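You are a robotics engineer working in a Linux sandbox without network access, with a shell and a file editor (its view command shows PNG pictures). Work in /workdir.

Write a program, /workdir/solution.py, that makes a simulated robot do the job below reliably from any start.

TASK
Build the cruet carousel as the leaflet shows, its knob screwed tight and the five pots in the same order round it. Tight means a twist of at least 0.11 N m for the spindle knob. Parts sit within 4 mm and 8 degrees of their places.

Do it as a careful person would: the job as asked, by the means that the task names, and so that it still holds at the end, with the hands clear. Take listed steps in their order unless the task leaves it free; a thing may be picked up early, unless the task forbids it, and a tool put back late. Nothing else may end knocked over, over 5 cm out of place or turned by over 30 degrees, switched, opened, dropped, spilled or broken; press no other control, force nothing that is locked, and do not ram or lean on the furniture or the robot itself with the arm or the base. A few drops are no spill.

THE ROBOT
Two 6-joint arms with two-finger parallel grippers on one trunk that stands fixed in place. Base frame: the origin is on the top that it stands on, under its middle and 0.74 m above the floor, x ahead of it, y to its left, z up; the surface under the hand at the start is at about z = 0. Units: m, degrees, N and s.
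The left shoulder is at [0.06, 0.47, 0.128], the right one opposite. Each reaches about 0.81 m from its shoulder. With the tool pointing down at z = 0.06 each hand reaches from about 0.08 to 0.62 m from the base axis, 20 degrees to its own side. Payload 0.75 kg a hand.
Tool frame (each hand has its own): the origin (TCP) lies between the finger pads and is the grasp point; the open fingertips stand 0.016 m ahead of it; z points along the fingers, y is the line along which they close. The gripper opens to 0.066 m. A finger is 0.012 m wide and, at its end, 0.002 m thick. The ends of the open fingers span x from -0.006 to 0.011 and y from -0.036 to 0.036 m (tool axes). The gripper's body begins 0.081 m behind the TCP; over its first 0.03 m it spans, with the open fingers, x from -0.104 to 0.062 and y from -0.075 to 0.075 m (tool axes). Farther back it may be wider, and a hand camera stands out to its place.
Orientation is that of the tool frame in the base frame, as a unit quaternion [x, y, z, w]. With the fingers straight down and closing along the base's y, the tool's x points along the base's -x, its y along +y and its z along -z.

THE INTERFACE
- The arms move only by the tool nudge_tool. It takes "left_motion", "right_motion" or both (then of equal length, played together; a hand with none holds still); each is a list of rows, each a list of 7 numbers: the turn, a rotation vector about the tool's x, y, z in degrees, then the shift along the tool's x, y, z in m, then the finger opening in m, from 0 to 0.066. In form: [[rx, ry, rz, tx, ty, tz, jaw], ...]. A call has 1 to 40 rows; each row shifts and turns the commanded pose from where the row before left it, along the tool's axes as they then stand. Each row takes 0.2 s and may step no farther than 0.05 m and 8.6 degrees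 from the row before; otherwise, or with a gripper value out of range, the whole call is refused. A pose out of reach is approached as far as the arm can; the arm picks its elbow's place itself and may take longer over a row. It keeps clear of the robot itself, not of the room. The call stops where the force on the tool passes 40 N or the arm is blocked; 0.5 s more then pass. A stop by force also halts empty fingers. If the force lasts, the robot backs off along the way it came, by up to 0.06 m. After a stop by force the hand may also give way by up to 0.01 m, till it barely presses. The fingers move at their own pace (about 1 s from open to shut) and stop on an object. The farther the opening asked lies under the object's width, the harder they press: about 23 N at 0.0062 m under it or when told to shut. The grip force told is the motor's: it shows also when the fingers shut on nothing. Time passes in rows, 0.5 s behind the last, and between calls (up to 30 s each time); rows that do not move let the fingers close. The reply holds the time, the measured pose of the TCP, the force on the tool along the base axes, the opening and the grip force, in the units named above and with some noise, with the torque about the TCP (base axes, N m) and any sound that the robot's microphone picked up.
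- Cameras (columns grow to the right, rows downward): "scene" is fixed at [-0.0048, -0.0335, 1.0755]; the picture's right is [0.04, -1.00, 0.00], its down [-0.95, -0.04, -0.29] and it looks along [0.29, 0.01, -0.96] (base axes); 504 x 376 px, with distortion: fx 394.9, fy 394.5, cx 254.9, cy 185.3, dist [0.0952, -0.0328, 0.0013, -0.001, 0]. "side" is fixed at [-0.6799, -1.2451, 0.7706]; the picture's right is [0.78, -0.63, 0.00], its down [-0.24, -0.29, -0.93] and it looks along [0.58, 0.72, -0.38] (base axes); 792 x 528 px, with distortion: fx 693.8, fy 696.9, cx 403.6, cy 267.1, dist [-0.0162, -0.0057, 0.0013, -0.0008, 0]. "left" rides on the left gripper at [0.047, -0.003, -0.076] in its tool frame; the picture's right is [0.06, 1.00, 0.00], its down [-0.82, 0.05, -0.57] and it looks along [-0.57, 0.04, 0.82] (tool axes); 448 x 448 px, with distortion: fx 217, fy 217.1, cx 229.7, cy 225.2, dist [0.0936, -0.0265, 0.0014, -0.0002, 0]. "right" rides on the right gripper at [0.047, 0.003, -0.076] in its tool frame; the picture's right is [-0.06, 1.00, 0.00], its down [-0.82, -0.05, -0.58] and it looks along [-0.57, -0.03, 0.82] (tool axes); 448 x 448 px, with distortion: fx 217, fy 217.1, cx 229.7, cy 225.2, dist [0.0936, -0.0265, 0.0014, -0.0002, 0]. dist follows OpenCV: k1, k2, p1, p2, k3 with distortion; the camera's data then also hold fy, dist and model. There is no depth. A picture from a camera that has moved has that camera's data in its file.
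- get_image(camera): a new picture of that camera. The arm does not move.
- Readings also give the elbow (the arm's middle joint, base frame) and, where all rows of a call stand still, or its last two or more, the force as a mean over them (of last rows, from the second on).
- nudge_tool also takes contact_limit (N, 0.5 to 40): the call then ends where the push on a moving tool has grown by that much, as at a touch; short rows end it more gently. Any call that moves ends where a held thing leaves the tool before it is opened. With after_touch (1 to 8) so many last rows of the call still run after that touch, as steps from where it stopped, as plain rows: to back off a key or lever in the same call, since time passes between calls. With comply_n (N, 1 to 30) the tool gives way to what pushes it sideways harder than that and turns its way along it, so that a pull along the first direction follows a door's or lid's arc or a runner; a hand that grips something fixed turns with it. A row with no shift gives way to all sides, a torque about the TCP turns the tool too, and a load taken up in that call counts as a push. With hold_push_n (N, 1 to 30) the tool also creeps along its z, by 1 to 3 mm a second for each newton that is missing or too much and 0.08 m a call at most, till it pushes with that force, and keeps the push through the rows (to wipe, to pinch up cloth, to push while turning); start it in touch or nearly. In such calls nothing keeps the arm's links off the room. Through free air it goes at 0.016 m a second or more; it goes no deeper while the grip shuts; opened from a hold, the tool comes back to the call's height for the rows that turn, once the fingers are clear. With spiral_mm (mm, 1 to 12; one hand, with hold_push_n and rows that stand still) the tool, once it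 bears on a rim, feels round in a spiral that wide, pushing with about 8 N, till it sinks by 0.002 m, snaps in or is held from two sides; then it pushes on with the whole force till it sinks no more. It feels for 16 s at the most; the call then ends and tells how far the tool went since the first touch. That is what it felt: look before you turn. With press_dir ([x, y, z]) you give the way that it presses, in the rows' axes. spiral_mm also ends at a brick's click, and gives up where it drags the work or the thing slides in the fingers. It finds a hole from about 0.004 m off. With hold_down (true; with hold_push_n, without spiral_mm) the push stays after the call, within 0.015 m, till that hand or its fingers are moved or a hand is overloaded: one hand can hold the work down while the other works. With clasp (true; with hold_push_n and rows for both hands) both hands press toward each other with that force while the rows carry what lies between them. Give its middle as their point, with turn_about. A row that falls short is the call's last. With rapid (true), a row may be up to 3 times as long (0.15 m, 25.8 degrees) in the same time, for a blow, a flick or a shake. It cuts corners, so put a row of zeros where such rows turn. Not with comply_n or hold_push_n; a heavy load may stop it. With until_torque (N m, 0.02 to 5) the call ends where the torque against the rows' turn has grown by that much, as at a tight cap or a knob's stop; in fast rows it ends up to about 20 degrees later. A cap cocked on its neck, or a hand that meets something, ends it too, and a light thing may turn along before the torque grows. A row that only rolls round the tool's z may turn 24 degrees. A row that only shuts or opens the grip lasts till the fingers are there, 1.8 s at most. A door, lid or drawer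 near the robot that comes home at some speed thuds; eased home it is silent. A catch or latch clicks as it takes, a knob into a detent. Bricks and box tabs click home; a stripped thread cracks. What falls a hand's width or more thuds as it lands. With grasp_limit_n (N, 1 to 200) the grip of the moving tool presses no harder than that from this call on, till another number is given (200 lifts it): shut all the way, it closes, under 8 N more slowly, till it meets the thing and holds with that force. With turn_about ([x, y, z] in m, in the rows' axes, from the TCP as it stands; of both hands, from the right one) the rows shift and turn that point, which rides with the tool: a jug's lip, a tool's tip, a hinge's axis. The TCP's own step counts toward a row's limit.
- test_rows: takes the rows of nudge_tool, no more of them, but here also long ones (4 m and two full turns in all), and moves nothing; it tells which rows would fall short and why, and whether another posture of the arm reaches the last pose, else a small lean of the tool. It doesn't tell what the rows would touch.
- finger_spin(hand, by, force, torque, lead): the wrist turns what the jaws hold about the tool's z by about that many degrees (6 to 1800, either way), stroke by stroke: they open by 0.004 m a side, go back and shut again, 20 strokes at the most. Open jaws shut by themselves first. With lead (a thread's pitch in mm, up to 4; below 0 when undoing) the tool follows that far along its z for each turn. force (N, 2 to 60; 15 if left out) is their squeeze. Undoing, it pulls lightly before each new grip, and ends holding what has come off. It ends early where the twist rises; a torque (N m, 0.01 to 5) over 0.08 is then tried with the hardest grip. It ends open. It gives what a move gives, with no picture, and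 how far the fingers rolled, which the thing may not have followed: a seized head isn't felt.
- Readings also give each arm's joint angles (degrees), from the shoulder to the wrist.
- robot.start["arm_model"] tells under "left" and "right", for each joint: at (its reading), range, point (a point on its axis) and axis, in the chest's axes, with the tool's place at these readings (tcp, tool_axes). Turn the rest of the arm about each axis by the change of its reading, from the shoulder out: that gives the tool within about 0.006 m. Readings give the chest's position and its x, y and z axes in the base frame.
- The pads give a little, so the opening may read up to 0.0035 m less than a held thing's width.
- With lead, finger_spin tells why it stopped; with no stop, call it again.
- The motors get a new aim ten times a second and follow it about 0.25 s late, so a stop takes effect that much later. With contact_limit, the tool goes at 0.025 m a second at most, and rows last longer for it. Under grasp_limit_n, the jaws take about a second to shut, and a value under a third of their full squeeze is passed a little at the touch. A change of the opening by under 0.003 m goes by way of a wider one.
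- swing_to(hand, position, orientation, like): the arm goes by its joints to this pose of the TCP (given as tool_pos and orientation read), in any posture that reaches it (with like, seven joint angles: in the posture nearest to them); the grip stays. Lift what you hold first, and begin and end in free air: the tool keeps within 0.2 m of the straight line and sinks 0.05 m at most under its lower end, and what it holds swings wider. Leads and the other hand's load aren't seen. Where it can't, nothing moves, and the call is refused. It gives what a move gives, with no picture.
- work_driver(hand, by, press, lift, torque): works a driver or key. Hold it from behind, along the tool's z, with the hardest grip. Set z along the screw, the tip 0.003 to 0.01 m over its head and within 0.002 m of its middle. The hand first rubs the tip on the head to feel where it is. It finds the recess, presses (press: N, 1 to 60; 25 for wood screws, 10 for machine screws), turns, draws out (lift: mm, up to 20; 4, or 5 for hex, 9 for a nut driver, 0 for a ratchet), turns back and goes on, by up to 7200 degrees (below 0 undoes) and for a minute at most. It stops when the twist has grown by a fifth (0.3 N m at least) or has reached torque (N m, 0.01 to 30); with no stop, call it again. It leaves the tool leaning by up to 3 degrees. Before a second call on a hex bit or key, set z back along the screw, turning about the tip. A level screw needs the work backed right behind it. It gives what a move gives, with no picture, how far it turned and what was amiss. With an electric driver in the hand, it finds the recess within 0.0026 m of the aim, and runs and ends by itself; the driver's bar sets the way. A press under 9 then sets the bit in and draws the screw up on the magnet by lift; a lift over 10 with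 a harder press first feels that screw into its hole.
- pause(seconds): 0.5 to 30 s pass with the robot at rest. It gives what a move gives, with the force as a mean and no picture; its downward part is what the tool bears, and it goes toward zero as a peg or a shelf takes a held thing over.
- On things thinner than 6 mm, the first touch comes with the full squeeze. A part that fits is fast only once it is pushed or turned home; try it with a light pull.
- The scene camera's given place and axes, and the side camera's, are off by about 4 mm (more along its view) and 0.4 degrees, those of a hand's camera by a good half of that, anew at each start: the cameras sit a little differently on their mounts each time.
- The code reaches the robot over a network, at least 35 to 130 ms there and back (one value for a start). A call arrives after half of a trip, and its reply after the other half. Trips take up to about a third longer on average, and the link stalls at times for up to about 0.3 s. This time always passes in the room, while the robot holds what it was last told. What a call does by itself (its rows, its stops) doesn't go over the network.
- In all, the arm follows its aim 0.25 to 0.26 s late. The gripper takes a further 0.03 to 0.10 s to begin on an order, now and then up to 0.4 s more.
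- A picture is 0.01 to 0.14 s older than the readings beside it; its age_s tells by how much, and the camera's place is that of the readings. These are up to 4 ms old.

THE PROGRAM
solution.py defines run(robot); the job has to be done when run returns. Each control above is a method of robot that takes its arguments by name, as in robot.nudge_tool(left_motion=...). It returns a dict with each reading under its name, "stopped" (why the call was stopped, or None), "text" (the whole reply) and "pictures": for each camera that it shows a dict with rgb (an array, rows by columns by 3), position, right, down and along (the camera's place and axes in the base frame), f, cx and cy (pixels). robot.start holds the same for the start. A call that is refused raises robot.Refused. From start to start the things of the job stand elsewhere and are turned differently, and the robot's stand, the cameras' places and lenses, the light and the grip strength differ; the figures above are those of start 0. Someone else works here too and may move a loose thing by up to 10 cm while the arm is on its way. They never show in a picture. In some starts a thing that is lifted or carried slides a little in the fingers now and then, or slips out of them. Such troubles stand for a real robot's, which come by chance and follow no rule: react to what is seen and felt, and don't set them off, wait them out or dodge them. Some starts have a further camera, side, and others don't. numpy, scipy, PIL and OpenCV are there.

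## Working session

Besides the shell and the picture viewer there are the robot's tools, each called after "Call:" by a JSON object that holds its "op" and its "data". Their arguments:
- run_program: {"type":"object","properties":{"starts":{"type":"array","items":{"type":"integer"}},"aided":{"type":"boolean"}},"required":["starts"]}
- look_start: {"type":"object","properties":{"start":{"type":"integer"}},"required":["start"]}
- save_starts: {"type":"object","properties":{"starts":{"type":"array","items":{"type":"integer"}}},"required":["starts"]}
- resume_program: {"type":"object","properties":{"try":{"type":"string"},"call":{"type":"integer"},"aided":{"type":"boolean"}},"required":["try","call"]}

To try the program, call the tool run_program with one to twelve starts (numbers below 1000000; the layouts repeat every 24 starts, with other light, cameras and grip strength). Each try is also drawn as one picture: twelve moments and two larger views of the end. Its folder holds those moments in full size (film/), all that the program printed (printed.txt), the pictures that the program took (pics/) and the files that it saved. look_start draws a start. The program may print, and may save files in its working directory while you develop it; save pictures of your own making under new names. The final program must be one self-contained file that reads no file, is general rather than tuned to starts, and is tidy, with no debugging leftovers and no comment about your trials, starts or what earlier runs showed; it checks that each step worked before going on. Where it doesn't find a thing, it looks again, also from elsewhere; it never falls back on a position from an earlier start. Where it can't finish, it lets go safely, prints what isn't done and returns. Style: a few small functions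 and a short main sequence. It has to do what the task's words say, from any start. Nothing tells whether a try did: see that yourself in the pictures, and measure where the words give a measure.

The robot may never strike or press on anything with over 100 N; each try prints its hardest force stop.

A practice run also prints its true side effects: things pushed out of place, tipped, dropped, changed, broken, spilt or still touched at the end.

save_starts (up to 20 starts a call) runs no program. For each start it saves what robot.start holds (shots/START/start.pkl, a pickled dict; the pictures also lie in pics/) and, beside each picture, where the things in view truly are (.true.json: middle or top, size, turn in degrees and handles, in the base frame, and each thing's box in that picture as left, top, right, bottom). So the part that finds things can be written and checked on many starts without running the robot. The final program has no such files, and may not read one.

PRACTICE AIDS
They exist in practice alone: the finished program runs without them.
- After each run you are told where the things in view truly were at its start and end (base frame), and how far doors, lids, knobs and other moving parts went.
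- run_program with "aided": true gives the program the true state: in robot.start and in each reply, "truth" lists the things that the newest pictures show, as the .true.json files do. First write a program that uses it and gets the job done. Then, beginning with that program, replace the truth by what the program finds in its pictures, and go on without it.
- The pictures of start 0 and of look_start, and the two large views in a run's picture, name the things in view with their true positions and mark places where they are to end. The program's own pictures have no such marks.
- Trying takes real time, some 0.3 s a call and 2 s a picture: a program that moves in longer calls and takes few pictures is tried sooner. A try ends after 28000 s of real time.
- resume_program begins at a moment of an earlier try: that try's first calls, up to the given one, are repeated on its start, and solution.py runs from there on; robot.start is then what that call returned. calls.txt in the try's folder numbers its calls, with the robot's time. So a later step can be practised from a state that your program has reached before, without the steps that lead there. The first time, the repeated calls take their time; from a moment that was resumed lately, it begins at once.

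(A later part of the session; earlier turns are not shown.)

```bash
cd /workdir && cat src/h_job.py
```

```text
# ---------------------------------------------------------------- handling

NEAR = 0.025
THREAD = 2160 * DEG     # the knob's turn from the top of the stud to its seat
PITCH = 1 * MM
STROKE = 145 * DEG      # the wrist turns so far to either side
KNOB_OPENING = 0.047
TIGHT = 0.16            # N m; well over the 0.11 asked for, since the reading is rough


def reach_for(arm, goal):
    """Brings the open hand from above to the pose of a grip."""
    near = tool_at(arm.shoulder, arm.reaching(goal @ shift(z=-NEAR)))
    arm.follow(arm.line(near))
    arm.trim(near, 2.5 * MM)
    limit = np.interp(arm.q[2] / DEG, (55, 75), (36, 20))       # friction shows the more, the straighter the elbow
    arm.follow(arm.line(goal), touching=True, contact_limit=float(limit))
    note('pick error', difference(arm.tool, goal))


def pick(world, choice):
    arm, grip, thing = choice.arm, choice.grip, choice.thing
    arm.jaw = grip.opening
    travel(world, arm, arm.reaching(choice.pick @ shift(z=-BACK_OFF)))
    confirm(world, look(arm), thing, trusted=True)
    picks = turned_poses(thing.kind, thing.pose) @ grip.pose
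    changes = difference(picks, choice.pick)
    best = np.argmin(norm(changes[:, :3], axis=1))
    note('pick change', changes[best])
    if norm(changes[best, :3]) > 15 * DEG or norm(changes[best, 3:]) > 0.009:
        raise Failed(f'the {thing.kind} has been moved')
    reach_for(arm, picks[best])
    if (arm.tool - picks[best])[Z, 3] > 3.5 * MM:       # the fingertips may stand on the table
        arm.follow(arm.line(shift(z=1 * MM) @ arm.tool), touching=True)
    arm.set_jaw(0)
    note('width', arm.width)
    if not -4 * MM < arm.width - grip.width < 2.5 * MM:
        let_go(arm, grip.opening)
        world.troubled.add(thing.kind)
        raise Failed(f'the grip on the {thing.kind} did not take')
    in_hand = inv(arm.tool) @ thing.pose
    arm.carry(thing, shift(y=-in_hand[Y, 3]) @ in_hand)


def let_go(arm, opening):
    """Opens the fingers and draws the hand back along them."""
    if arm.held:
        arm.held.pose = arm.tool @ arm.in_hand
    arm.set_jaw(opening)
    arm.carry(None)
    arm.follow(arm.line(arm.tool @ shift(z=-BACK_OFF), 0.02))


def lookout(world, arm, goal):
    """A posture above the goal; if there is room, to one side, so that the held part does not hide its seat."""
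    aside = {'platter': 0, 'lid': 0.05 * min(1 + goal[Z, X], 1)}.get(arm.held.kind, 0.035) * np.array([1, 0.7, 0.4, 0])
    height = hover_height(arm.held.kind) + (0.032 if arm.held.kind in POTS else 0.016)
    poses = shift(*-np.outer(goal[:2, X], aside), height) @ goal
    q = joints_for(arm.shoulder, poses, stretch=True)
    room = world.gaps(arm, q, arm.width, arm.load) - norm(tool_at(arm.shoulder, q) - poses, axis=(1, 2))
    return q[np.argmax(np.minimum(np.nan_to_num(room, nan=-9), 0.008) + aside / 100)]


def bring_over(world, arm, seats):
    """Lifts the held part, brings it over one of the seats and looks at both. Gives the tool's pose for the seat."""
    thing, goal = arm.held, None
    lift = arm.line(shift(z=0.03) @ arm.tool)
    for _ in range(4):
        planned, grip = goal, Grip(inv(arm.in_hand), arm.width + 2 * MM, WIDE, 0, (0, 3, 6, 9))
        cost, seat, goal = best_put(world, arm, thing, grip, seats, planned)
        if not np.isfinite(cost):
            raise Failed(f'the {thing.kind} does not go to its place as it is held')
        if planned is not None and np.all(np.abs(difference(goal, planned)) < [0.2] * 3 + [0.012] * 3):
            hover = shift(z=hover_height(thing.kind)) @ goal
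            arm.follow(arm.line(hover, 0.008))
            note('before trim', difference(arm.tool, hover))
            if (arm.tool - hover)[Z, 3] < 7 * MM:       # else the part has slid and stands on something
                arm.trim(goal, 1 * MM)
                note('hover error', difference(arm.tool, hover))
                return goal
            lift = arm.line(shift(z=0.03) @ arm.tool)
        travel(world, arm, lookout(world, arm, goal), lift)
        lift, seats = lift[:0], [seat]
        check_hold(world, arm, seat.holder)
    raise Failed(f'the {thing.kind} or its place keeps moving')


def set_down(world, arm, goal):
    """Lowers the held part; gives by how much it stays too high."""
    arm.follow(arm.line(shift(z=-1 * MM) @ goal, 0.008), touching=True)
    note('put error', difference(arm.tool, goal))
    if (arm.tool - goal)[Z, 3] > 3 * MM:
        arm.follow(arm.line(shift(z=-3 * MM) @ goal, 0.004), touching=True)
        note('put again', difference(arm.tool, goal))
    return (arm.tool - goal)[Z, 3]


def put(world, arm, seats):
    """Takes the held part to one of the seats and lets it go; where it does not go down, it is aimed anew."""
    for allowed in (3 * MM, 3.5 * MM, 7 * MM):
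        if set_down(world, arm, bring_over(world, arm, seats)) < allowed:
            return release(arm)
    raise Failed(f'the {arm.held.kind} does not go down into its place')


def slide_on(world, arm, seats):
    """Lowers the platter down the spindle; where it hangs, it feels for the bore."""
    goal = bring_over(world, arm, seats)
    arm.follow(arm.line(shift(z=0.044) @ goal, 0.005), touching=True)
    note('touch', difference(arm.tool, goal))
    for _ in range(3):
        before = arm.tool
        arm.press(5, spiral_mm=3)
        note('end', difference(arm.tool, goal))
        if (arm.tool - goal)[Z, 3] < 0.012:
            return release(arm)
        if (before - arm.tool)[Z, 3] < 5 * MM:
            break
    arm.follow(arm.line(shift(z=hover_height('platter')) @ goal, 0.008))
    raise Lost(world.one('base'))


def set_on_stud(world, arm, seats):
    """Lowers the knob onto the stud; where it hangs, it feels for the bore."""
    if set_down(world, arm, bring_over(world, arm, seats)) > 2.5 * MM:
        arm.press(5, spiral_mm=3)
    release(arm)


def find_knob(world, view, knob):
    """Finds the knob on its stud, and with it the carousel's place."""
    pose = shift(z=-min(world.screwed, THREAD) / (2 * np.pi) * PITCH) @ knob.seat.pose
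    score, found = fit_near(view, SHAPES['knob'], pose[None], 0.012, 1 * DEG)
    note('knob', score, difference(found, pose))
    if score < 0.4:
        knob.troubles += 1
        if knob.troubles > 3 and world.screwed < STROKE:
            knob.seat = None
        raise Lost(world.one('platter'))
    world.slide(knob.seat.holder, shift(*(found - pose)[:2, 3]) @ knob.seat.holder.pose)


def knob_grip(arm, knob, tool):
    """The pose nearest to the tool's for turning the knob from above; it leans only at the end of the arm's reach."""
    place = knob.seat.pose[:3, 3] + 21 * MM * UP
    outward = (place - arm.shoulder) * (1, 1, 0)
    lean = np.clip((norm(outward) - 0.53) / HAND, 0, 0.15)
    pose = moved(tool, np.r_[turn_between(tool[:3, Z], lean * outward / norm(outward) - UP), 0, 0, 0])
    pose[:3, 3] = place
    return pose


def reach_knob(world, knob):
    """Brings an open hand round the knob on its stud. Gives that arm."""
    arm = world.nearest_arm(knob.middle)
    x, y, _ = knob.middle - arm.shoulder
    goal, arm.jaw = knob_grip(arm, knob, rot(Z, np.arctan2(y, x)) @ DOWN), KNOB_OPENING
    park(world, world.other(arm))
    travel(world, arm, arm.reaching(goal @ shift(z=-BACK_OFF)))
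    view = look(arm)
    refit(world, view, knob.seat.holder)
    find_knob(world, view, knob)
    reach_for(arm, knob_grip(arm, knob, goal))
    arm.relax()
    return arm


def regrip(world, arm, knob):
    """Turns the open hand back, centres it on the knob and shuts it."""
    arm.restore_aim()
    arm.roll(-STROKE - arm.q[5], 23 * DEG)
    find_knob(world, look(arm), knob)
    goal = knob_grip(arm, knob, arm.tool)
    for _ in range(3):
        miss = difference(goal, arm.tool)
        if norm(miss[:3]) > 2 * DEG or norm(miss[3:]) > 4 * MM:
            arm.follow(arm.line(goal), touching=True)
            arm.relax()
    arm.trim(goal, 1 * MM)
    note('centred', difference(arm.tool, goal))
    arm.set_jaw(0)
    return arm.width > 0.023


def twist(arm):
    return -np.dot(arm.reply[arm.side + '_torque'], arm.tool[:3, Z])


def twist_tight(arm, idle):
    """Turns on slowly while the knob resists; True once the twist is high enough."""
    twists = []
    while arm.q[5] < STROKE + 15 * DEG and (len(twists) < 4 or 0.03 < np.mean(twists[-4:]) < TIGHT):
        arm.roll(2.5 * DEG, 3 * DEG)
        twists.append(twist(arm) - idle)
    note('twist', idle, list(np.round(twists, 2).tolist()))
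    return len(twists) >= 4 and np.mean(twists[-4:]) >= TIGHT


def tighten(world, knob):
    """Screws the knob down stroke by stroke. A high twist before the thread's end counts only if the next grip finds it too."""
    arm, idle, resisted = reach_knob(world, knob), [0.04], False
    for _ in range(16):
        if not regrip(world, arm, knob):
            break
        start, near_end = arm.q[5], world.screwed + 2 * STROKE > THREAD - 60 * DEG
        stopped = resisted or arm.roll(STROKE - start, 10 * DEG, until_torque=0.05 if near_end else 0.1)['stopped']
        note('stroke', arm.q[5] / DEG, twist(arm), arm.width, (arm.tool[:3, 3] - knob.pose[:3, 3]) / MM, world.screwed / DEG)
        if not stopped:
            idle.append(twist(arm))
        resisted, before = bool(stopped) and twist_tight(arm, np.median(idle)), resisted
        world.screwed += arm.q[5] - start
        world.tight = resisted and (before or world.screwed > 0.95 * THREAD)
        arm.set_jaw(KNOB_OPENING)
        if world.tight:
            knob.seat.local = shift(z=-THREAD / (2 * np.pi) * PITCH) @ knob.seat.local
            break
    let_go(arm, KNOB_OPENING)
    knob.pose = knob.seat.pose
    if not world.tight:
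        raise Lost(world.one('platter'))


def release(arm):
    let_go(arm, min(arm.width + 0.013, WIDE))


def spots_for_load(world, arm):
    """Seats on the table for the held part; as a last resort it is set down at the tilt at which it is held."""
    spots, tilt = free_spots(world, arm.held), np.arccos(np.clip((arm.tool @ arm.in_hand)[Z, Z], -1, 1))
    poses = tilted(arm.held.kind, tilt / DEG, around(6))
    return spots + [Seat(None, shift(*spot.pose[:2, 3]) @ pose, 60) for spot in spots[:1] + spots[-1:] for pose in poses]


def free_hand(world, arm):
    """After trouble: sets aside what the hand still holds, or notes that it has fallen."""
    thing = arm.held
    if thing:
        arm.set_jaw(0)
    if thing and arm.width < 2 * MM:
        place = (arm.tool @ arm.in_hand)[:3, 3] * (1, 1, 0)
        arm.carry(None)
        world.troubled.add(thing.kind)
        thing.pose = shift(*place + floor_at(world, place) * UP) @ resting_poses(thing.kind)[0][0]
    elif thing:
        back = [Seat(None, thing.pose)] * int(apart(thing.pose, world.one('base').pose) > 0.14)
        put(world, arm, back if thing.kind == 'platter' else back + spots_for_load(world, arm))


# ---------------------------------------------------------------- the job

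STEPS = 'roller', 'platter', 'knob', 'vinegar', 'soy', 'pepper', 'salt', 'chilli', 'lid'      # the leaflet's order
FITTING = {'platter': slide_on, 'knob': set_on_stud}
COVERS = {'platter': 'roller', 'lid': 'chilli'}      # what a part hides is checked once more before it goes on
SETBACKS = 30           # so much trouble in all ends the work
PATIENCE = 2400         # and so do so many seconds


def seats_for(world, thing):
    """The free seats for a part; the farther from the arm that brings the rollers, the sooner a fork is taken."""
    kind, base, platter, shoulder = thing.kind, world.one('base'), world.one('platter'), shift(*SHOULDER['left'])
    if kind == 'roller':
        seats = [seat for seat in fork_seats(base)
                 if not any(other is not thing and apart(other.pose, seat.pose) < 0.03 for other in world.all('roller'))]
        if not seats:
            raise Failed('no fork is free')
        farthest = max(apart(seat.pose, shoulder) for seat in seats)
        return [replace(seat, cost=40 * (farthest - apart(seat.pose, shoulder))) for seat in seats]
    if kind in POTS:
        return [Seat(platter, rot(Z, -around(5)[POTS.index(kind)]) @ first_ring(world).local)]
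    holder, height = {'platter': (base, PLATTER_HEIGHT), 'knob': (platter, STUD_HEIGHT - PLATTER_HEIGHT),
                      'lid': (world.fitted('chilli'), LID_HEIGHT)}[kind]
    return [Seat(holder, shift(z=height * MM))]


def first_ring(world):
    """The vinegar's ring. The cruets come first, so they get the rings farthest from the arm that brings the pots."""
    rings = ring_seats(world.one('platter'))
    for k, kind in enumerate(POTS):
        if world.fitted(kind):
            return Seat(None, rot(Z, around(5)[k]) @ world.fitted(kind).seat.local)
    reach = np.array([apart(ring.pose, shift(*SHOULDER['left'])) for ring in rings])
    return rings[np.argmax(reach + np.roll(reach, -1))]


def next_part(world, kind):
    """The loose part of that kind to work on: one that lies on the base, else one that is surely there."""
    if not world.loose(kind):
        search_for(world, kind)
    return min(world.loose(kind), key=lambda thing: (
        thing.troubles, apart(thing.pose, world.one('base').pose) > 0.1, -min(thing.sightings, 2), thing.pose[Y, 3]))


def advance(world, thing):
    """Makes one move toward fitting the part: to its seat, to a better place, or of what is in its way."""
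    if thing.troubles:
        confirm(world, look_at(world, world.nearest_arm(thing.middle), thing.middle, 0.24), thing)
    rough = next_move(world, thing, seats_for(world, thing))
    if thing.kind in COVERS:
        check_seats(world, rough.arm, [COVERS[thing.kind]])
    near = joints_for(rough.arm.shoulder, rough.pick)
    confirm(world, look_at(world, rough.arm, rough.thing.middle, 0.26 if thing.kind == 'platter' else 0.19, near), rough.thing)
    seats = seats_for(world, thing)
    choice = next_move(world, thing, seats)
    note('choice', choice.thing.kind, choice.arm.side, choice.cost, choice.grip.width, np.arccos(-choice.pick[Z, Z]) / DEG, choice.seat in seats)
    if (choice.arm, choice.thing) != (rough.arm, rough.thing):
        return
    pick(world, choice)
    if choice.seat not in seats:
        return put(world, choice.arm, [choice.seat])
    FITTING.get(thing.kind, put)(world, choice.arm, [choice.seat])
    thing.seat, thing.pose = choice.seat, choice.seat.pose
    check_seat(world, choice.arm, thing)
    if not world.wanted(thing.kind):
        world.things = [other for other in world.things if other not in world.loose(thing.kind)]


def get_bearings(world):
    """Finds the things and learns the arms' errors; where that goes wrong, it begins anew."""
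    for tries_left in (2, 1, 0):
        try:
            survey(world)
            for arm in world.arms[::-1]:
                learn_errors(world, arm)
            find_corner(world)
            return sweep(world, PAINTS, 0.32)
        except (Failed, world.robot.Refused):
            note('TROUBLE at first', traceback.format_exc()[-300:])
            if not tries_left:
                raise


def steps_left(world):
    return [kind for kind in STEPS if world.wanted(kind) or kind == 'knob' and not world.tight]


def assemble(world):
    """Works on the first step that is not done, till a last look shows that all are."""
    setbacks, lost = 0, None
    while world.clock < PATIENCE:
        to_do, thing = steps_left(world), None
        checkpoint(world, '%d_%s' % (Spy.calls, (to_do + ['end'])[0]))
        try:
            for arm in world.arms:
                free_hand(world, arm)
            if lost:
                refind(world, lost)
                lost = None
            if not to_do:
                return check_seats(world, world.arms[0], POTS[:-1] + ('lid',))
            if world.wanted(to_do[0]):
                thing = next_part(world, to_do[0])
                advance(world, thing)
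            else:
                tighten(world, world.fitted('knob'))
        except (Failed, world.robot.Refused) as trouble:
            note('TROUBLE', trouble)
            setbacks, lost = setbacks + 1, getattr(trouble, 'thing', lost)
            if thing:
                thing.troubles += 1
            if setbacks > SETBACKS or isinstance(trouble, Stuck):
                raise
    raise Failed('the work does not get on')


def lay_down(world, arm):
    """Sets aside what the hand still holds; failing that, lowers it where it is and lets go."""
    try:
        free_hand(world, arm)
    except Failed:
        if arm.held:
            for _ in range(3):
                arm.press(3)
            release(arm)


def stand_clear(world):
    for arm in world.arms:
        try:
            lay_down(world, arm)
            park(world, arm)
        except (Failed, world.robot.Refused) as trouble:
            print(f'The {arm.side} arm is not parked: {trouble}.')


def run(robot):
    world = World(robot)
    try:
        get_bearings(world)
        assemble(world)
        print('The carousel is built.')
    except (Failed, robot.Refused) as trouble:
        print(f"Giving up: {trouble}. Not done: {', '.join(steps_left(world)) or 'the last check'}.")
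    stand_clear(world)
```

```bash
cd /workdir && cat src/g_look.py; grep -n "fallen" src/*.py
```

```text
# ---------------------------------------------------------------- looking

class Lost(Failed):
    """The base or the platter is not where it was."""

    def __init__(self, thing):
        super().__init__(f'the {thing.kind} is not where it was')
        self.thing = thing


def scene_view(world):
    """Parks the arms and takes the scene camera's picture."""
    for arm in world.arms:
        park(world, arm)
    picture = world.robot.get_image(camera='scene')['pictures']['scene']
    view = View(picture, camera_pose(picture))
    view.hide_solids(world.stand)
    for arm in world.arms:
        centres, radii = robot_balls(arm.shoulder, arm.q, WIDE)
        view.hide_balls(centres, radii + 0.012)
    return view


def look_at(world, arm, place, range_, near=None, slant=None):
    park(world, world.other(arm))
    arm.jaw = WIDE
    travel(world, arm, viewpoint(world, arm, place, range_, arm.q if near is None else near, slant))
    return look(arm)


def find_holder(world, kind, height):
    """The pose of the base or the platter, by the scene camera or else by a hand's camera from high up."""
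    for arm in [None, None] + world.arms:
        view = look_at(world, arm, (0.3, arm.shoulder[Y] / 5, 0), 0.42) if arm else scene_view(world)
        view.hide(apply(world.one('leaflet').pose, sheet(3)))
        pose = find_disc(view, kind, height)
        if pose is not None:
            return pose
    raise Failed(f'the {kind} was not found')


def survey(world):
    """Draws the hands in and finds the big things."""
    for arm in world.arms:
        travel(world, arm, np.r_[arm.q[0], PARKED[1:]])
    view = scene_view(world)
    world.things = [Thing('leaflet', find_leaflet(view))]
    view.hide(apply(world.one('leaflet').pose, sheet(3)))
    world.things += [Thing(kind, find_holder(world, kind, height)) for kind, height in (('base', 0), ('platter', 5 * MM))]
    view.hide_solids(world.one('platter').solids)
    world.things += map(Thing, TRAYS, find_trays(view))
    note('survey', [(t.kind, t.pose[:2, 3] / MM, round(heading(t.pose) / DEG)) for t in world.things])


def sight_base(world, arm, near, range_):
    """Looks at the base from near the given posture and refines the arm's errors; False if the view does not fit."""
    base = world.one('base')
    view = look_at(world, arm, base.pose[:3, 3] + 0.02 * UP, range_, near)
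    rough = len(arm.sightings) < 2
    found = fit_base(view, base.pose, (4 if rough else 2) * DEG, (10 if rough else 5) * MM, 0.06 if rough else 0.02)
    note('sight', arm.side, found.support, found.count, difference(found.pose, base.pose))
    if not found.good:
        return False
    spread = inv(found.information + np.eye(6)) + np.diag([0.15 * DEG] * 3 + [0.5 * MM] * 3) ** 2
    sighting = arm.read, camera_pose(view.picture), inv(view.pose) @ found.pose, np.linalg.cholesky(inv(spread)).T
    return calibrate(arm, base, arm.sightings + [sighting])


def learn_errors(world, arm):
    """Views of the base from several sides tell what the arm's readings are off by, if it stands still meanwhile."""
    base, way = world.one('base'), np.sign(arm.shoulder[Y])
    views = (60, 0, 0.28), (85, 100 * way, 0.22), (45, 20 * way, 0.2), (85, -100 * way, 0.22)
    for _ in range(4):
        arm.sightings, arm.errors, place = [], 0 * arm.errors, base.pose
        x, y, _ = place[:3, 3] - arm.shoulder
        good = sum(sight_base(world, arm, np.array([np.arctan2(y, x) / DEG, 25, 55, 0, wrist, roll]) * DEG, range_)
                   for wrist, roll, range_ in views)
        base.pose = find_holder(world, 'base', 0)
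        if good >= 3 and apart(base.pose, place) < 4 * MM:
            return
    raise Failed(f"the {arm.side} hand's camera does not find the base")


def find_corner(world):
    """The table's far edge shows to the scene camera; its left edge, under the parked left arm, to that arm's camera."""
    views = scene_view(world), look(world.arms[0])
    for axis, view in enumerate(views):
        view.hide(apply(world.one('leaflet').pose, sheet(3)))
        world.corner[axis] = find_edge(view, axis, NEAREST_CORNER[axis])
    note('corner', world.corner / MM, (world.corner - world.one('roller tray').pose[:2, 3]) / MM)


def refit(world, view, holder):
    """Fits the base or the platter near where it was; if that works, it is moved there with all that is fitted to it."""
    view = view.copy()
    view.hide_solids([solid for thing in world.all(*POTS, 'knob') for solid in thing.solids if thing.fitted])
    found = FITTERS[holder.kind](view, holder.pose, 1 * DEG, 3 * MM, 0.016)
    note('refit', holder.kind, found.support, found.count, difference(found.pose, holder.pose))
    if found.good:
        world.slide(holder, level(found.pose, holder.pose[Z, 3]))
    return found


def track(world, view, holder):
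    """As refit, but it has to work, unless the little that shows bears out the known pose."""
    found = refit(world, view, holder)
    if not (found.good or found.support > 0.7 and found.count > 15 and apart(found.pose, holder.pose) < 3 * MM):
        raise Lost(holder)
    return found.pose


def shows_wheel(view, seat):
    """Whether something white lies at a roller's seat; by its outline alone an empty fork looks much the same."""
    place, toward = seat[:3, 3], (view.pose - seat)[:3, 3]
    tread = apply(seat, lathe((12, -2), (12, 2), count=24))
    tread = tread[(tread - place) @ (toward / norm(toward) + UP) > 0.014]
    floor = place * (1, 1, 0) + lathe((24, 17.6), count=12)
    white, dark = (np.median(sample(view.cues['blue'], view.pixels(points))) for points in (tread, floor))
    return white - dark > 0.22


def presence(view, kind, seat):
    return shows_wheel(view, seat) if kind == 'roller' else search(view, SHAPES[kind], seat[None], 3 * MM)[0]


def refind(world, holder):
    """Finds the base or the platter after it was lost; what is fitted to it tells how it is turned."""
    pose = find_holder(world, holder.kind, holder.pose[Z, 3])
    if apart(pose, holder.pose) > 0.012:
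        world.slide(holder, shift(*(pose - holder.pose)[:2, 3]) @ holder.pose)
    view = look_at(world, world.nearest_arm(holder.middle), holder.middle, 0.28)
    track(world, view, holder)
    parts = [thing for thing in world.all(*POTS, 'roller') if thing.fitted and thing.seat.holder is holder]
    turns = holder.pose @ rot(Z, around(6 if holder.kind == 'base' else 5))
    scores = [sum(presence(view, part.kind, pose @ part.seat.local) for part in parts) for pose in turns]
    world.move(holder, turns[np.argmax(scores)])


def confirm(world, view, thing, trusted=False):
    """Brings the thing and all round it up to date from a close view."""
    for holder in world.holders:
        rim = view.pixels(apply(holder.pose, lathe((100, 10))))
        if holder is thing:
            track(world, view, holder)
        elif view.shows(rim).mean() > 0.6 and norm(holder.middle - view.pose[:3, 3]) < 0.3:
            if refit(world, view, holder).support < 0.3:
                raise Lost(holder)
    if thing not in scan(world, view, thing if trusted else None) + world.holders:
        world.things, world.missed = [other for other in world.things if other is not thing], thing
        raise Failed(f'the {thing.kind} is not where it was')


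def unseen_places(world):
    """A grid of the places where a small part may lie."""
    places = TABLE[on_table(world, TABLE, 0.06)][world.chance.integers(100)::101]
    places[:, Z] = floor_at(world, places)
    solids = world.stand + world.one('leaflet').solids
    return places[np.min([distance(solid, places) for solid in solids], 0) > 0.025]


def sweep(world, kinds, range_):
    """Looks over the table, onward from where the hand is, till no part of these kinds is missing."""
    places, arm = unseen_places(world), max(world.arms, key=lambda arm: travel_between(arm.q, PARKED))
    last = arm.tool[:3, 3]
    while len(places) and world.missing(kinds):
        crowd = np.sum(norm(places - places[:, None], axis=2) < 0.15, 1)
        last = places[np.argmax(crowd - 30 * norm(places - last, axis=1) - 25 * (places[:, Y] * arm.shoulder[Y] < 0))]
        places, arm = places[norm(places - last, axis=1) > 0.06], world.nearest_arm(last)
        try:
            view = look_at(world, arm, last, range_)
        except Failed:
            continue
        covered = view.shows(view.pixels(places[:, None] + lathe((25, 0), (25, 50), count=5))).all(1)
        places = places[~covered | (norm(places - view.pose[:3, 3], axis=1) > range_ + 0.07)]
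        scan(world, view)
        note('sweep', arm.side, last, len(places), 'missing', world.missing(kinds))


def search_for(world, kind):
    """Looks for parts of that kind: round the last place of one, at parts that may have been mistaken, then everywhere."""
    if world.missed and world.missed.kind == kind:
        place, world.missed = world.missed.middle, None
        scan(world, look_at(world, world.nearest_arm(place), place, 0.3))
    for thing in world.loose(*PAINTS):
        if world.missing([kind]) and len(world.loose(thing.kind)) > world.wanted(thing.kind):
            scan(world, look_at(world, world.nearest_arm(thing.middle), thing.middle, 0.19))
    for range_ in (0.32, 0.25, 0.29):
        if not world.loose(kind):
            sweep(world, [kind], range_)
            world.troubled.add(kind)
    if not world.loose(kind):
        raise Stuck(f'no loose {kind} was found')


def fit_held(view, arm):
    """The pose of the held part, which may have slid or swung between the fingers."""
    tool, pose, axes = arm.tool, arm.tool @ arm.in_hand, arm.tool[:3, :3]
    if arm.held.kind == 'platter':
        found = fit(view, PLATTER, pose, [4 * DEG] * 3 + [3 * MM] * 3, (12, 8, 6, 4, 3, 2, 2))
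        note('held platter', found.support, found.count, difference(found.pose, pose))
        return found.pose if found.good else pose
    shape, best, pot = SHAPES[arm.held.kind], (0.25, pose), arm.held.kind in POTS
    unlikely = 0.03 if pot else 0.012       # for each degree; a pot hangs from its grip and seldom swings
    for slid in (0, 12, 24, 36) if pot else (0, 8):
        for swing in (0, 6, -6, 12, -12, 20, -20, 30, -30, 42, -42):
            prior = shift(z=-slid * MM) @ tool @ rot(Y, swing * DEG) @ arm.in_hand
            _, start = search(view, shape, prior[None], 0.01, axes.T[[X, Z]])
            found = fit(view, [shape], prior, np.r_[[1.5 * DEG] * 3, 3 * MM, 1 * MM, 4 * MM], (4, 3, 2, 1.5), start, axes).pose
            score = agreement(view, shape, found) - unlikely * min(abs(swing), 15) - 0.05 * (slid > 0)
            best = max(best, (score, found), key=lambda pair: pair[0])
        if best[0] > 0.4:
            break
    note('held', arm.held.kind, best[0], difference(inv(tool) @ best[1], arm.in_hand))
    return best[1]


def fit_near(view, shape, starts, reach, tilt):
    """The score and the pose of the shape, begun from the best of the poses."""
    _, start = search(view, shape, starts, reach)
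    pose = fit(view, [shape], start, [tilt, tilt, 10 * DEG, 6 * MM, 6 * MM, 1 * MM], (4, 2, 1.5)).pose
    return agreement(view, shape, pose), pose


def seated_shape(kind):
    """The shape of a part in its seat, where the ring hides a pot's foot."""
    shape = copy(SHAPES[kind])
    shape.rims = shape.rims[kind in POTS:]
    return shape


def fit_seated(view, thing, askew=False):
    """The score and the pose of a part that lies in or near its seat; with askew, of a pot with one edge on its ring."""
    shape, seat = seated_shape(thing.kind), thing.seat.pose
    if thing.kind == 'roller':
        starts = shift(*seat[:3, 3]) @ rot(Z, np.array([0, -15, 15, -30, 30]) * DEG) @ shift(*-seat[:3, 3]) @ seat
        return fit_near(view, shape, starts, 0.01, 3 * DEG)
    if thing.kind not in POTS:
        return fit_near(view, shape, seat[None], 0.01, 3 * DEG)
    if askew:
        return fit_near(view, shape, seat @ rot(Z, around(12)) @ shift(-6 * MM, 0, 5 * MM) @ rot(Y, 13 * DEG), 0.006, 1.5 * DEG)
    return fit_near(view, shape, seat[None], 0.012, 0.7 * DEG)


def check_hold(world, arm, holder):
    """Looks at the held part and at the thing that is to take it."""
    view = look(arm)
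    arm.in_hand = inv(arm.tool) @ fit_held(view, arm)
    if holder and arm.held.kind != 'platter':
        view.hide(apply(arm.tool, arm.load), 5)
        track(world, view, world.holders[0])
        if holder.kind == 'chilli':
            score, pose = fit_near(view, seated_shape('chilli'), holder.pose[None], 3.5 * MM, 0.7 * DEG)
            note('chilli', score, difference(pose, holder.pose))
            if score > 0.3:
                holder.pose = shift(*(pose @ shift(z=0.046))[:2, 3], holder.pose[Z, 3])


def sits(view, thing, closely):
    """Whether the part shows in its seat; notes the pose that it shows in."""
    (score, pose), seat = fit_seated(view, thing), thing.seat.pose
    if closely and thing.kind in POTS:
        rival, askew = fit_seated(view, thing, askew=True)
        note('askew', score, rival, difference(askew, seat))
        if rival > score + 0.05 - 30 * max(apart(pose, seat) - 2 * MM, 0):
            score, pose = rival, askew
    tilt, thing.pose = norm(turn_between(pose[:3, Z], seat[:3, Z])), pose
    note('seated', thing.kind, score, difference(pose, seat), tilt / DEG)
    within, tilted = (4 * MM, 12 * DEG) if thing.kind == 'roller' else (5 * MM, 5.5 * DEG)
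    return (score > PAINTS[thing.kind].sure - 0.12 and apart(pose, seat) < within and tilt < tilted
            and (thing.kind != 'roller' or shows_wheel(view, seat)))


def check_seat(world, arm, thing):
    """Looks closely at a fitted part; if it does not sit in its place, it counts as loose again."""
    view = look_at(world, arm, thing.seat.pose[:3, 3] + 0.02 * UP * (thing.kind != 'roller'),
                   0.27 if thing.kind == 'platter' else 0.2, slant=28 * DEG if thing.kind in POTS else None)
    holder = track(world, view, world.holders[0])
    if thing.kind == 'platter' and (holder - thing.pose)[Z, 3] > 5.5 * MM:
        thing.seat = None
        raise Stuck('the platter does not lie down on the rollers')
    if thing.kind != 'platter' and not sits(view, thing, closely=True):
        thing.seat = None
    if world.wanted('roller'):
        scan(world, view)
    if not thing.fitted:
        raise Failed(f'the {thing.kind} does not sit in its place')


def check_seats(world, arm, kinds):
    """Looks at all fitted parts of these kinds at once, and again at each that seems out of place."""
    things = [thing for thing in world.all(*kinds) if thing.fitted]
    view = look_at(world, arm, np.mean([thing.seat.pose[:3, 3] for thing in things], 0) + 0.01 * UP, 0.27)
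    track(world, view, world.holders[0])
    for thing in [thing for thing in things if not sits(view, thing, closely=False)]:
        check_seat(world, arm, thing)
src/b_parts.py:66:# A part that has fallen on its head is gripped like this, and set down at the tilt from which it falls on by itself.
src/d_plan.py:38:        self.troubled = set()                       # the kinds of which a part may have fallen over
src/f_find.py:173:def resting_poses(kind, fallen=False):
src/f_find.py:177:    tilts = (90,) if kind in POTS else {'knob': (180, 82), 'lid': (129,)}[kind] if fallen else ()
src/f_find.py:200:def match(view, kind, place, reach, likely, fallen):
src/f_find.py:204:    groups += [(-unlikely * (rank > 0), shift(*place) @ poses) for rank, poses in enumerate(resting_poses(kind, fallen))]
src/h_job.py:237:    """After trouble: sets aside what the hand still holds, or notes that it has fallen."""
```

```bash
cd /workdir && sed -n 150,330p src/f_find.py; cat t85.py; cat wa.py
```

```text
    share, total = (cv2.GaussianBlur(np.float32(a), (0, 0), 0.5 * paint.radius * MM / CELL) for a in (shown, cue))
    mean = np.where(share > 0.4, total / np.maximum(share, 0.4), -9)
    i, j = np.nonzero(shown & (share > 0.6))
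    steps = np.round(lathe((1.8 * paint.radius + 4, 0), count=8)[:, :2] / CELL).astype(int)
    ring = np.sort([mean[(i + di) % mean.shape[0], (j + dj) % mean.shape[1]] for di, dj in steps], 0)
    contrast = np.zeros_like(mean)
    contrast[i, j] = (mean[i, j] - ring[-2]) * (ring[-4] > -9)
    peaks = (contrast > paint.contrast) & (contrast == cv2.dilate(contrast, np.ones((11, 11))))
    return list((points[peaks] - lift)[np.argsort(-contrast[peaks])[:paint.tries]])


def stands_out(view, paint, colours, cue, pose, by):
    """Whether the upper, near side of the part's band has the right hue and so much more of the cue than the floor round it."""
    toward = pose[:3, :3].T @ ((view.pose - pose)[:3, 3] + 0.3 * UP)
    side = pose @ rot(Z, np.arctan2(toward[Y], toward[X]) + np.linspace(-0.7, 0.7, 9))
    radius, height = (23, 30) if paint.height > 30 and pose[Z, Z] < 0.7 else (paint.radius, paint.height)     # a lying pot
    band = view.pixels(apply(side, np.array([[radius, 0, height]]) * MM)[:, 0])
    ring = view.pixels(apply(pose, height * MM * UP[None]) + lathe((1.8 * radius + 4, 0), count=20))
    ring = ring[view.shows(ring)]
    return (len(ring) > 3 and paint.blue[0] < np.median(sample(colours[..., 2] - colours[..., 1], band)) < paint.blue[1]
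            and np.median(sample(cue, band)) - np.percentile(sample(cue, ring), 80) > by * paint.contrast)


def resting_poses(kind, fallen=False):
    """The ways in which a part rests over the origin, in groups, the usual one first."""
    if kind == 'roller':
        return [tilted(kind, 90, around(15) / 2), tilted(kind, 46, around(24))]
    tilts = (90,) if kind in POTS else {'knob': (180, 82), 'lid': (129,)}[kind] if fallen else ()
    return [np.eye(4)[None]] + [tilted(kind, tilt, around(1 if tilt == 180 else 24)) for tilt in tilts]


def above_floor(view, shape, pose, floor):
    """The pose, brought up along the line of sight if the part would be sunk in the floor."""
    (r, z), sight = shape.profile.T, (view.pose - pose)[:3, 3]
    sunk = floor - pose[Z, 3] - np.min(z * pose[Z, Z] - r * norm(pose[:2, Z]))
    return shift(*sight * max(sunk - 1 * MM, 0) / sight[Z]) @ pose


def likely_poses(world, view, thing):
    """The pose to try first for a known part, if any: its last one, or for a roller one on a post, if that shows."""
    if thing.kind != 'roller':
        return [thing.pose] * int(thing.pose[Z, Z] < 0.99)
    for seat in fork_seats(world.one('base')):
        if apart(seat.pose, thing.pose) < 0.02:
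            score, perched = search(view, SHAPES['roller'], seat.pose @ PERCHES, 1.5 * MM)
            if score > max(0.5, search(view, SHAPES['roller'], seat.pose[None], 2.5 * MM)[0] + 0.1):
                return [perched]
    return [shift(*footing(world, thing) + 12 * MM * UP - thing.middle) @ thing.pose]


def match(view, kind, place, reach, likely, fallen):
    """The score and the pose of the part that best fits the picture near the place on the floor; likely poses are favoured."""
    shape, best, unlikely = SHAPES[kind], (-1, None), 0.12 if kind in RIGHTING_TILT else 0.04
    groups = [(0.03, likely)] * bool(likely)
    groups += [(-unlikely * (rank > 0), shift(*place) @ poses) for rank, poses in enumerate(resting_poses(kind, fallen))]
    for bonus, poses in groups:
        if best[0] < PAINTS[kind].sure + (0.3 if len(groups) > 2 or kind in RIGHTING_TILT else 0.05):
            _, pose = search(view, shape, poses, reach)
            lying = kind != 'roller' and abs(pose[Z, Z]) < 0.8
            tilt, height = (6 * DEG, 3 * MM) if lying else (0.3 * DEG, 1 * MM)
            pose = fit(view, [shape], pose, [tilt, tilt, 10 * DEG, 0.01, 0.01, height], (4, 2, 1.5)).pose
            score = agreement(view, shape, pose) + bonus
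            if score > best[0]:
                best = score, above_floor(view, shape, pose, place[Z]) if lying else pose
    return best


def track_trays(world, view):
    for tray in world.all(*TRAYS):
        layers, pose = [TRAY_RIM], tray.pose
        if tray.kind == 'roller tray' and view.shows(view.pixels(apply(pose, CRADLE_TOPS))).sum() > 3:
            beside = np.vstack([CRADLE_TOPS + (side, 0, 0) for side in (-0.016, 0.016)])
            pose, _ = best_of(view, grid_about(pose, 0.015, 0.002), -view.cues['light'], CRADLE_TOPS, beside)
            layers.append(CRADLE_POSTS)
        if apart(pose, view.pose) < 0.3:
            found = fit(view, layers, tray.pose, [1e-4, 1e-4, 1 * DEG, 5 * MM, 5 * MM, 1e-4], (8 // len(layers), 3, 3), pose)
            if found.count > 40 and found.support > 0.5:
                tray.pose = found.pose


def footing(world, thing):
    """The place under a known part: on the floor, or higher for one that was put on a fork, the stud or the pot."""
    height = floor_at(world, thing.middle)
    if thing.kind == 'roller' and min(apart(seat.pose, thing.pose) for seat in fork_seats(world.one('base'))) < 0.012:
        height = max(height, thing.middle[Z] - 12 * MM)
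    elif thing.kind in ('knob', 'lid') and thing.pose[Z, 3] > 0.08:
        height = thing.pose[Z, 3]
    return np.r_[thing.middle[:2], height]


def overlap(a, b):
    radii = [SOLIDS[thing.kind][0][1][2] for thing in (a, b)]
    return norm((a.middle - b.middle)[:2]) < 0.7 * sum(radii)


def fixtures(world):
    """The solids, other than loose parts, that rise above the floors."""
    base, platter = world.one('base'), world.one('platter')
    solids = world.one('roller tray').solids[len(TRAY):] + platter.solids[platter.fitted:]
    if not platter.fitted:
        bare = [seat for seat in fork_seats(base) if all(apart(seat.pose, other.pose) > 0.025 for other in world.loose('roller'))]
        solids += base.solids[1:2] + [solid for seat in bare for solid in placed(seat.pose, FORK_POSTS)]
    shown = [thing for thing in world.all(*PAINTS) if thing.fitted and not (thing.kind == 'roller' and platter.fitted)]
    return solids + [solid for thing in shown for solid in thing.solids]


def cleared(world, view):
    """A copy of the view with all masked that would be taken for a loose part."""
    view = view.copy()
    view.hide(apply(world.one('leaflet').pose, np.vstack([sheet(5), sheet(5) * (1.4, 1, 0)])))
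    view.hide_solids(world.stand, 3)
    view.hide_solids(fixtures(world))
    return view


def sight_of(world, view, thing):
    """A copy of the view with only that masked which stands between the camera and the thing."""
    points = np.vstack([corners(solid) for solid in thing.solids]) + 8 * MM * UP * (thing.kind == 'lid')    # out of its pot
    rays = np.linspace(points, view.pose[:3, 3], 40)[1:24]
    others = world.loose(*PAINTS.keys() - {thing.kind} | {'roller'})
    parts = [solid for other in others if not overlap(other, thing) for solid in other.solids]
    view = view.copy()
    view.hide_solids([solid for solid in world.stand + world.one('leaflet').solids + fixtures(world) + parts
                      if distance(solid, rays).min() < 0])
    return view


def candidates(world, whole, view, kind, colours, floor, trusted):
    """Parts of that kind where some are known to lie or the colours suggest one: score, score needed, part, whether known."""
    paint, found, single = PAINTS[kind], [], kind != 'roller'
    cue, plain = np.maximum(colours @ np.float32(paint.weights), paint.least), (paint.sure + 0.1) * single

    def test(sight, place, reach, known=None):
        steady = sight is not view
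        need = paint.sure - 0.1 * steady
        score, pose = match(sight, kind, place, reach, known and likely_poses(world, sight, known), kind in world.troubled)
        by = -2 if score > paint.sure + (0.05 if known else 0.25) else 0.4      # with a clear outline the hue will do
        if (score > need and one_sidedness(sight, SHAPES[kind], pose) < 0.62 * score
                and (steady and known is trusted or stands_out(sight, paint, colours, cue, pose, by))):
            found.append((score, need, Thing(kind, pose), steady))
            return score > plain
        return False

    for thing in world.loose(kind):
        if whole.share_of(thing) > 0.7:
            sight, place = sight_of(world, whole, thing), footing(world, thing)
            reach = 0.024 if kind == 'lid' else 0.014
            settled = test(sight, place, reach, thing) if sight.share_of(thing) > 0.7 else not single
            if not settled and norm(place - view.pose[:3, 3]) < 0.25:
                test(view, place, 0.04, thing)
    for place in [] if single and any(entry[0] > plain for entry in found) else spots(world, view, paint, cue, floor):
        if all(entry[0] < plain or norm((place - entry[2].middle)[:2]) > 0.02 for entry in found):
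            test(view, place, 0.03 if single else 0.012)
    return [entry for entry in found if not single or entry[0] > max(rival[0] for rival in found) - 0.2]


def scan(world, whole, trusted=None):
    """Brings the loose parts up to date from a hand's view, the big ones first. Gives those that it shows.

    The trusted part has just been made out, so its outline will do, whatever the hand's shadow does to its colour.
    """
    track_trays(world, whole)
    view, floor, seen, certain = cleared(world, whole), floor_at(world, TABLE), [], []
    colours = tint(view, floor)
    for group in (POTS + ('lid',), ('roller', 'knob')):
        kinds = [kind for kind in group if world.wanted(kind)]
        found = [entry for kind in kinds for entry in candidates(world, whole, view, kind, colours, floor, trusted)]
        for score, need, new, steady in sorted(found, key=lambda entry: entry[1] - entry[0]):
            others = seen + [thing for thing in world.all(new.kind) if thing.fitted]
            if (not any(overlap(new, other) for other in others)
                    and agreement(sight_of(world, whole, new) if steady else view, SHAPES[new.kind], new.pose) > need):
                seen.append(world.record(new))
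                view.hide_solids(new.solids)
                certain += [new.kind] * int(new.kind != 'roller' and score > PAINTS[new.kind].sure + 0.2)
        for thing in [thing for thing in world.loose(*kinds) if thing not in seen]:
            if thing.kind in certain or any(overlap(thing, other) for other in seen) or view.disproves(thing):
                world.things.remove(thing)
        view.hide_solids([solid for thing in world.loose(*kinds) for solid in thing.solids])
    return seen
from wa import *
import re
for st in ('208','189'):
    L=log(34,st)
    for e in L:
        if 'out of reach' in e['r']['text']: print(st,e['n'],len(e['kw'].get('left_motion',[])),e['r']['left_tool_pos'],e['r']['left_joint angles'],e['arms']['left']['held'],re.findall(r'arm can: ([^\n]*)',e['r']['text'])[0][:130])
w=world_at(34,'196',344); t=w.one('salt'); print(t.pose, w.one('leaflet').pose[:2,3],w.corner)
for arm in w.arms[:1]:
    for g in grips_of('salt'):
        picks=turned_poses('salt',t.pose)@g.pose; picks=picks[picks[:,Z,Z]<-0.5]
        q=joints_for(arm.shoulder,picks)
        print(round(np.arccos(-g.pose[Z,Z])/DEG),len(picks),[ (round(np.arccos(-p[Z,Z])/DEG),nearest(w,arm,x,g.opening)[0][1:2]) for p,x in zip(picks,q) if in_range(x)])
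from dv import *
import mock
S['note']=lambda *a:None
def world_at(run,st,n):
    L=log(run,st); e=[e for e in L if e['n']==n][0]
    ck=sorted(glob.glob('runs/%03d_start%s/ckpt_*.pkl'%(run,st)),key=lambda f:abs(int(f.split('ckpt_')[1].split('_')[0])-n))[0]
    c=pickle.load(open(ck,'rb'))
    w=World.__new__(World); w.robot=None; w.chance=np.random.default_rng(0); w.corner=c['corner']; w.arms=[]; w.troubled=set(c.get('troubled',())); w.missed=None
    w.things=[Thing(k,p,Seat(None,p) if f else None) for k,p,f in e['things']]
    for side,state in zip(SHOULDER,c['arms']):
        a=Arm.__new__(Arm); a.robot,a.side=None,side; vars(a).update(state); s=e['arms'][side]
        a.read,a.errors,a.width,a.in_hand,a.aim=s['read'],s['errors'],s['width'],s['in_hand'],s['aim']; a.held=None
        if s['held']: a.held=min(w.all(s['held']),key=lambda t:norm(t.pose[:3,3]-a.tool[:3,3])); a.jaw=0
        w.arms.append(a)
    return w
def nearest(w,arm,q,opening=None):
    c,r=robot_balls(arm.shoulder,q[None],arm.width if opening is None else opening,arm.load)
    out=[]
    names=['table','far','left']+['stand%d'%i for i in range(len(w.stand))]+[t.kind for t in w.things if all(t is not a.held for a in w.arms) for s in t.solids]
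    for nm,s in zip(names,w.solids()):
        d=distance(s,c[0])-r; out.append((round(d.min()/MM,1),nm,int(d.argmin())))
    return sorted(out)[:3],round((c[0,:,Z]-r).min()/MM)
```

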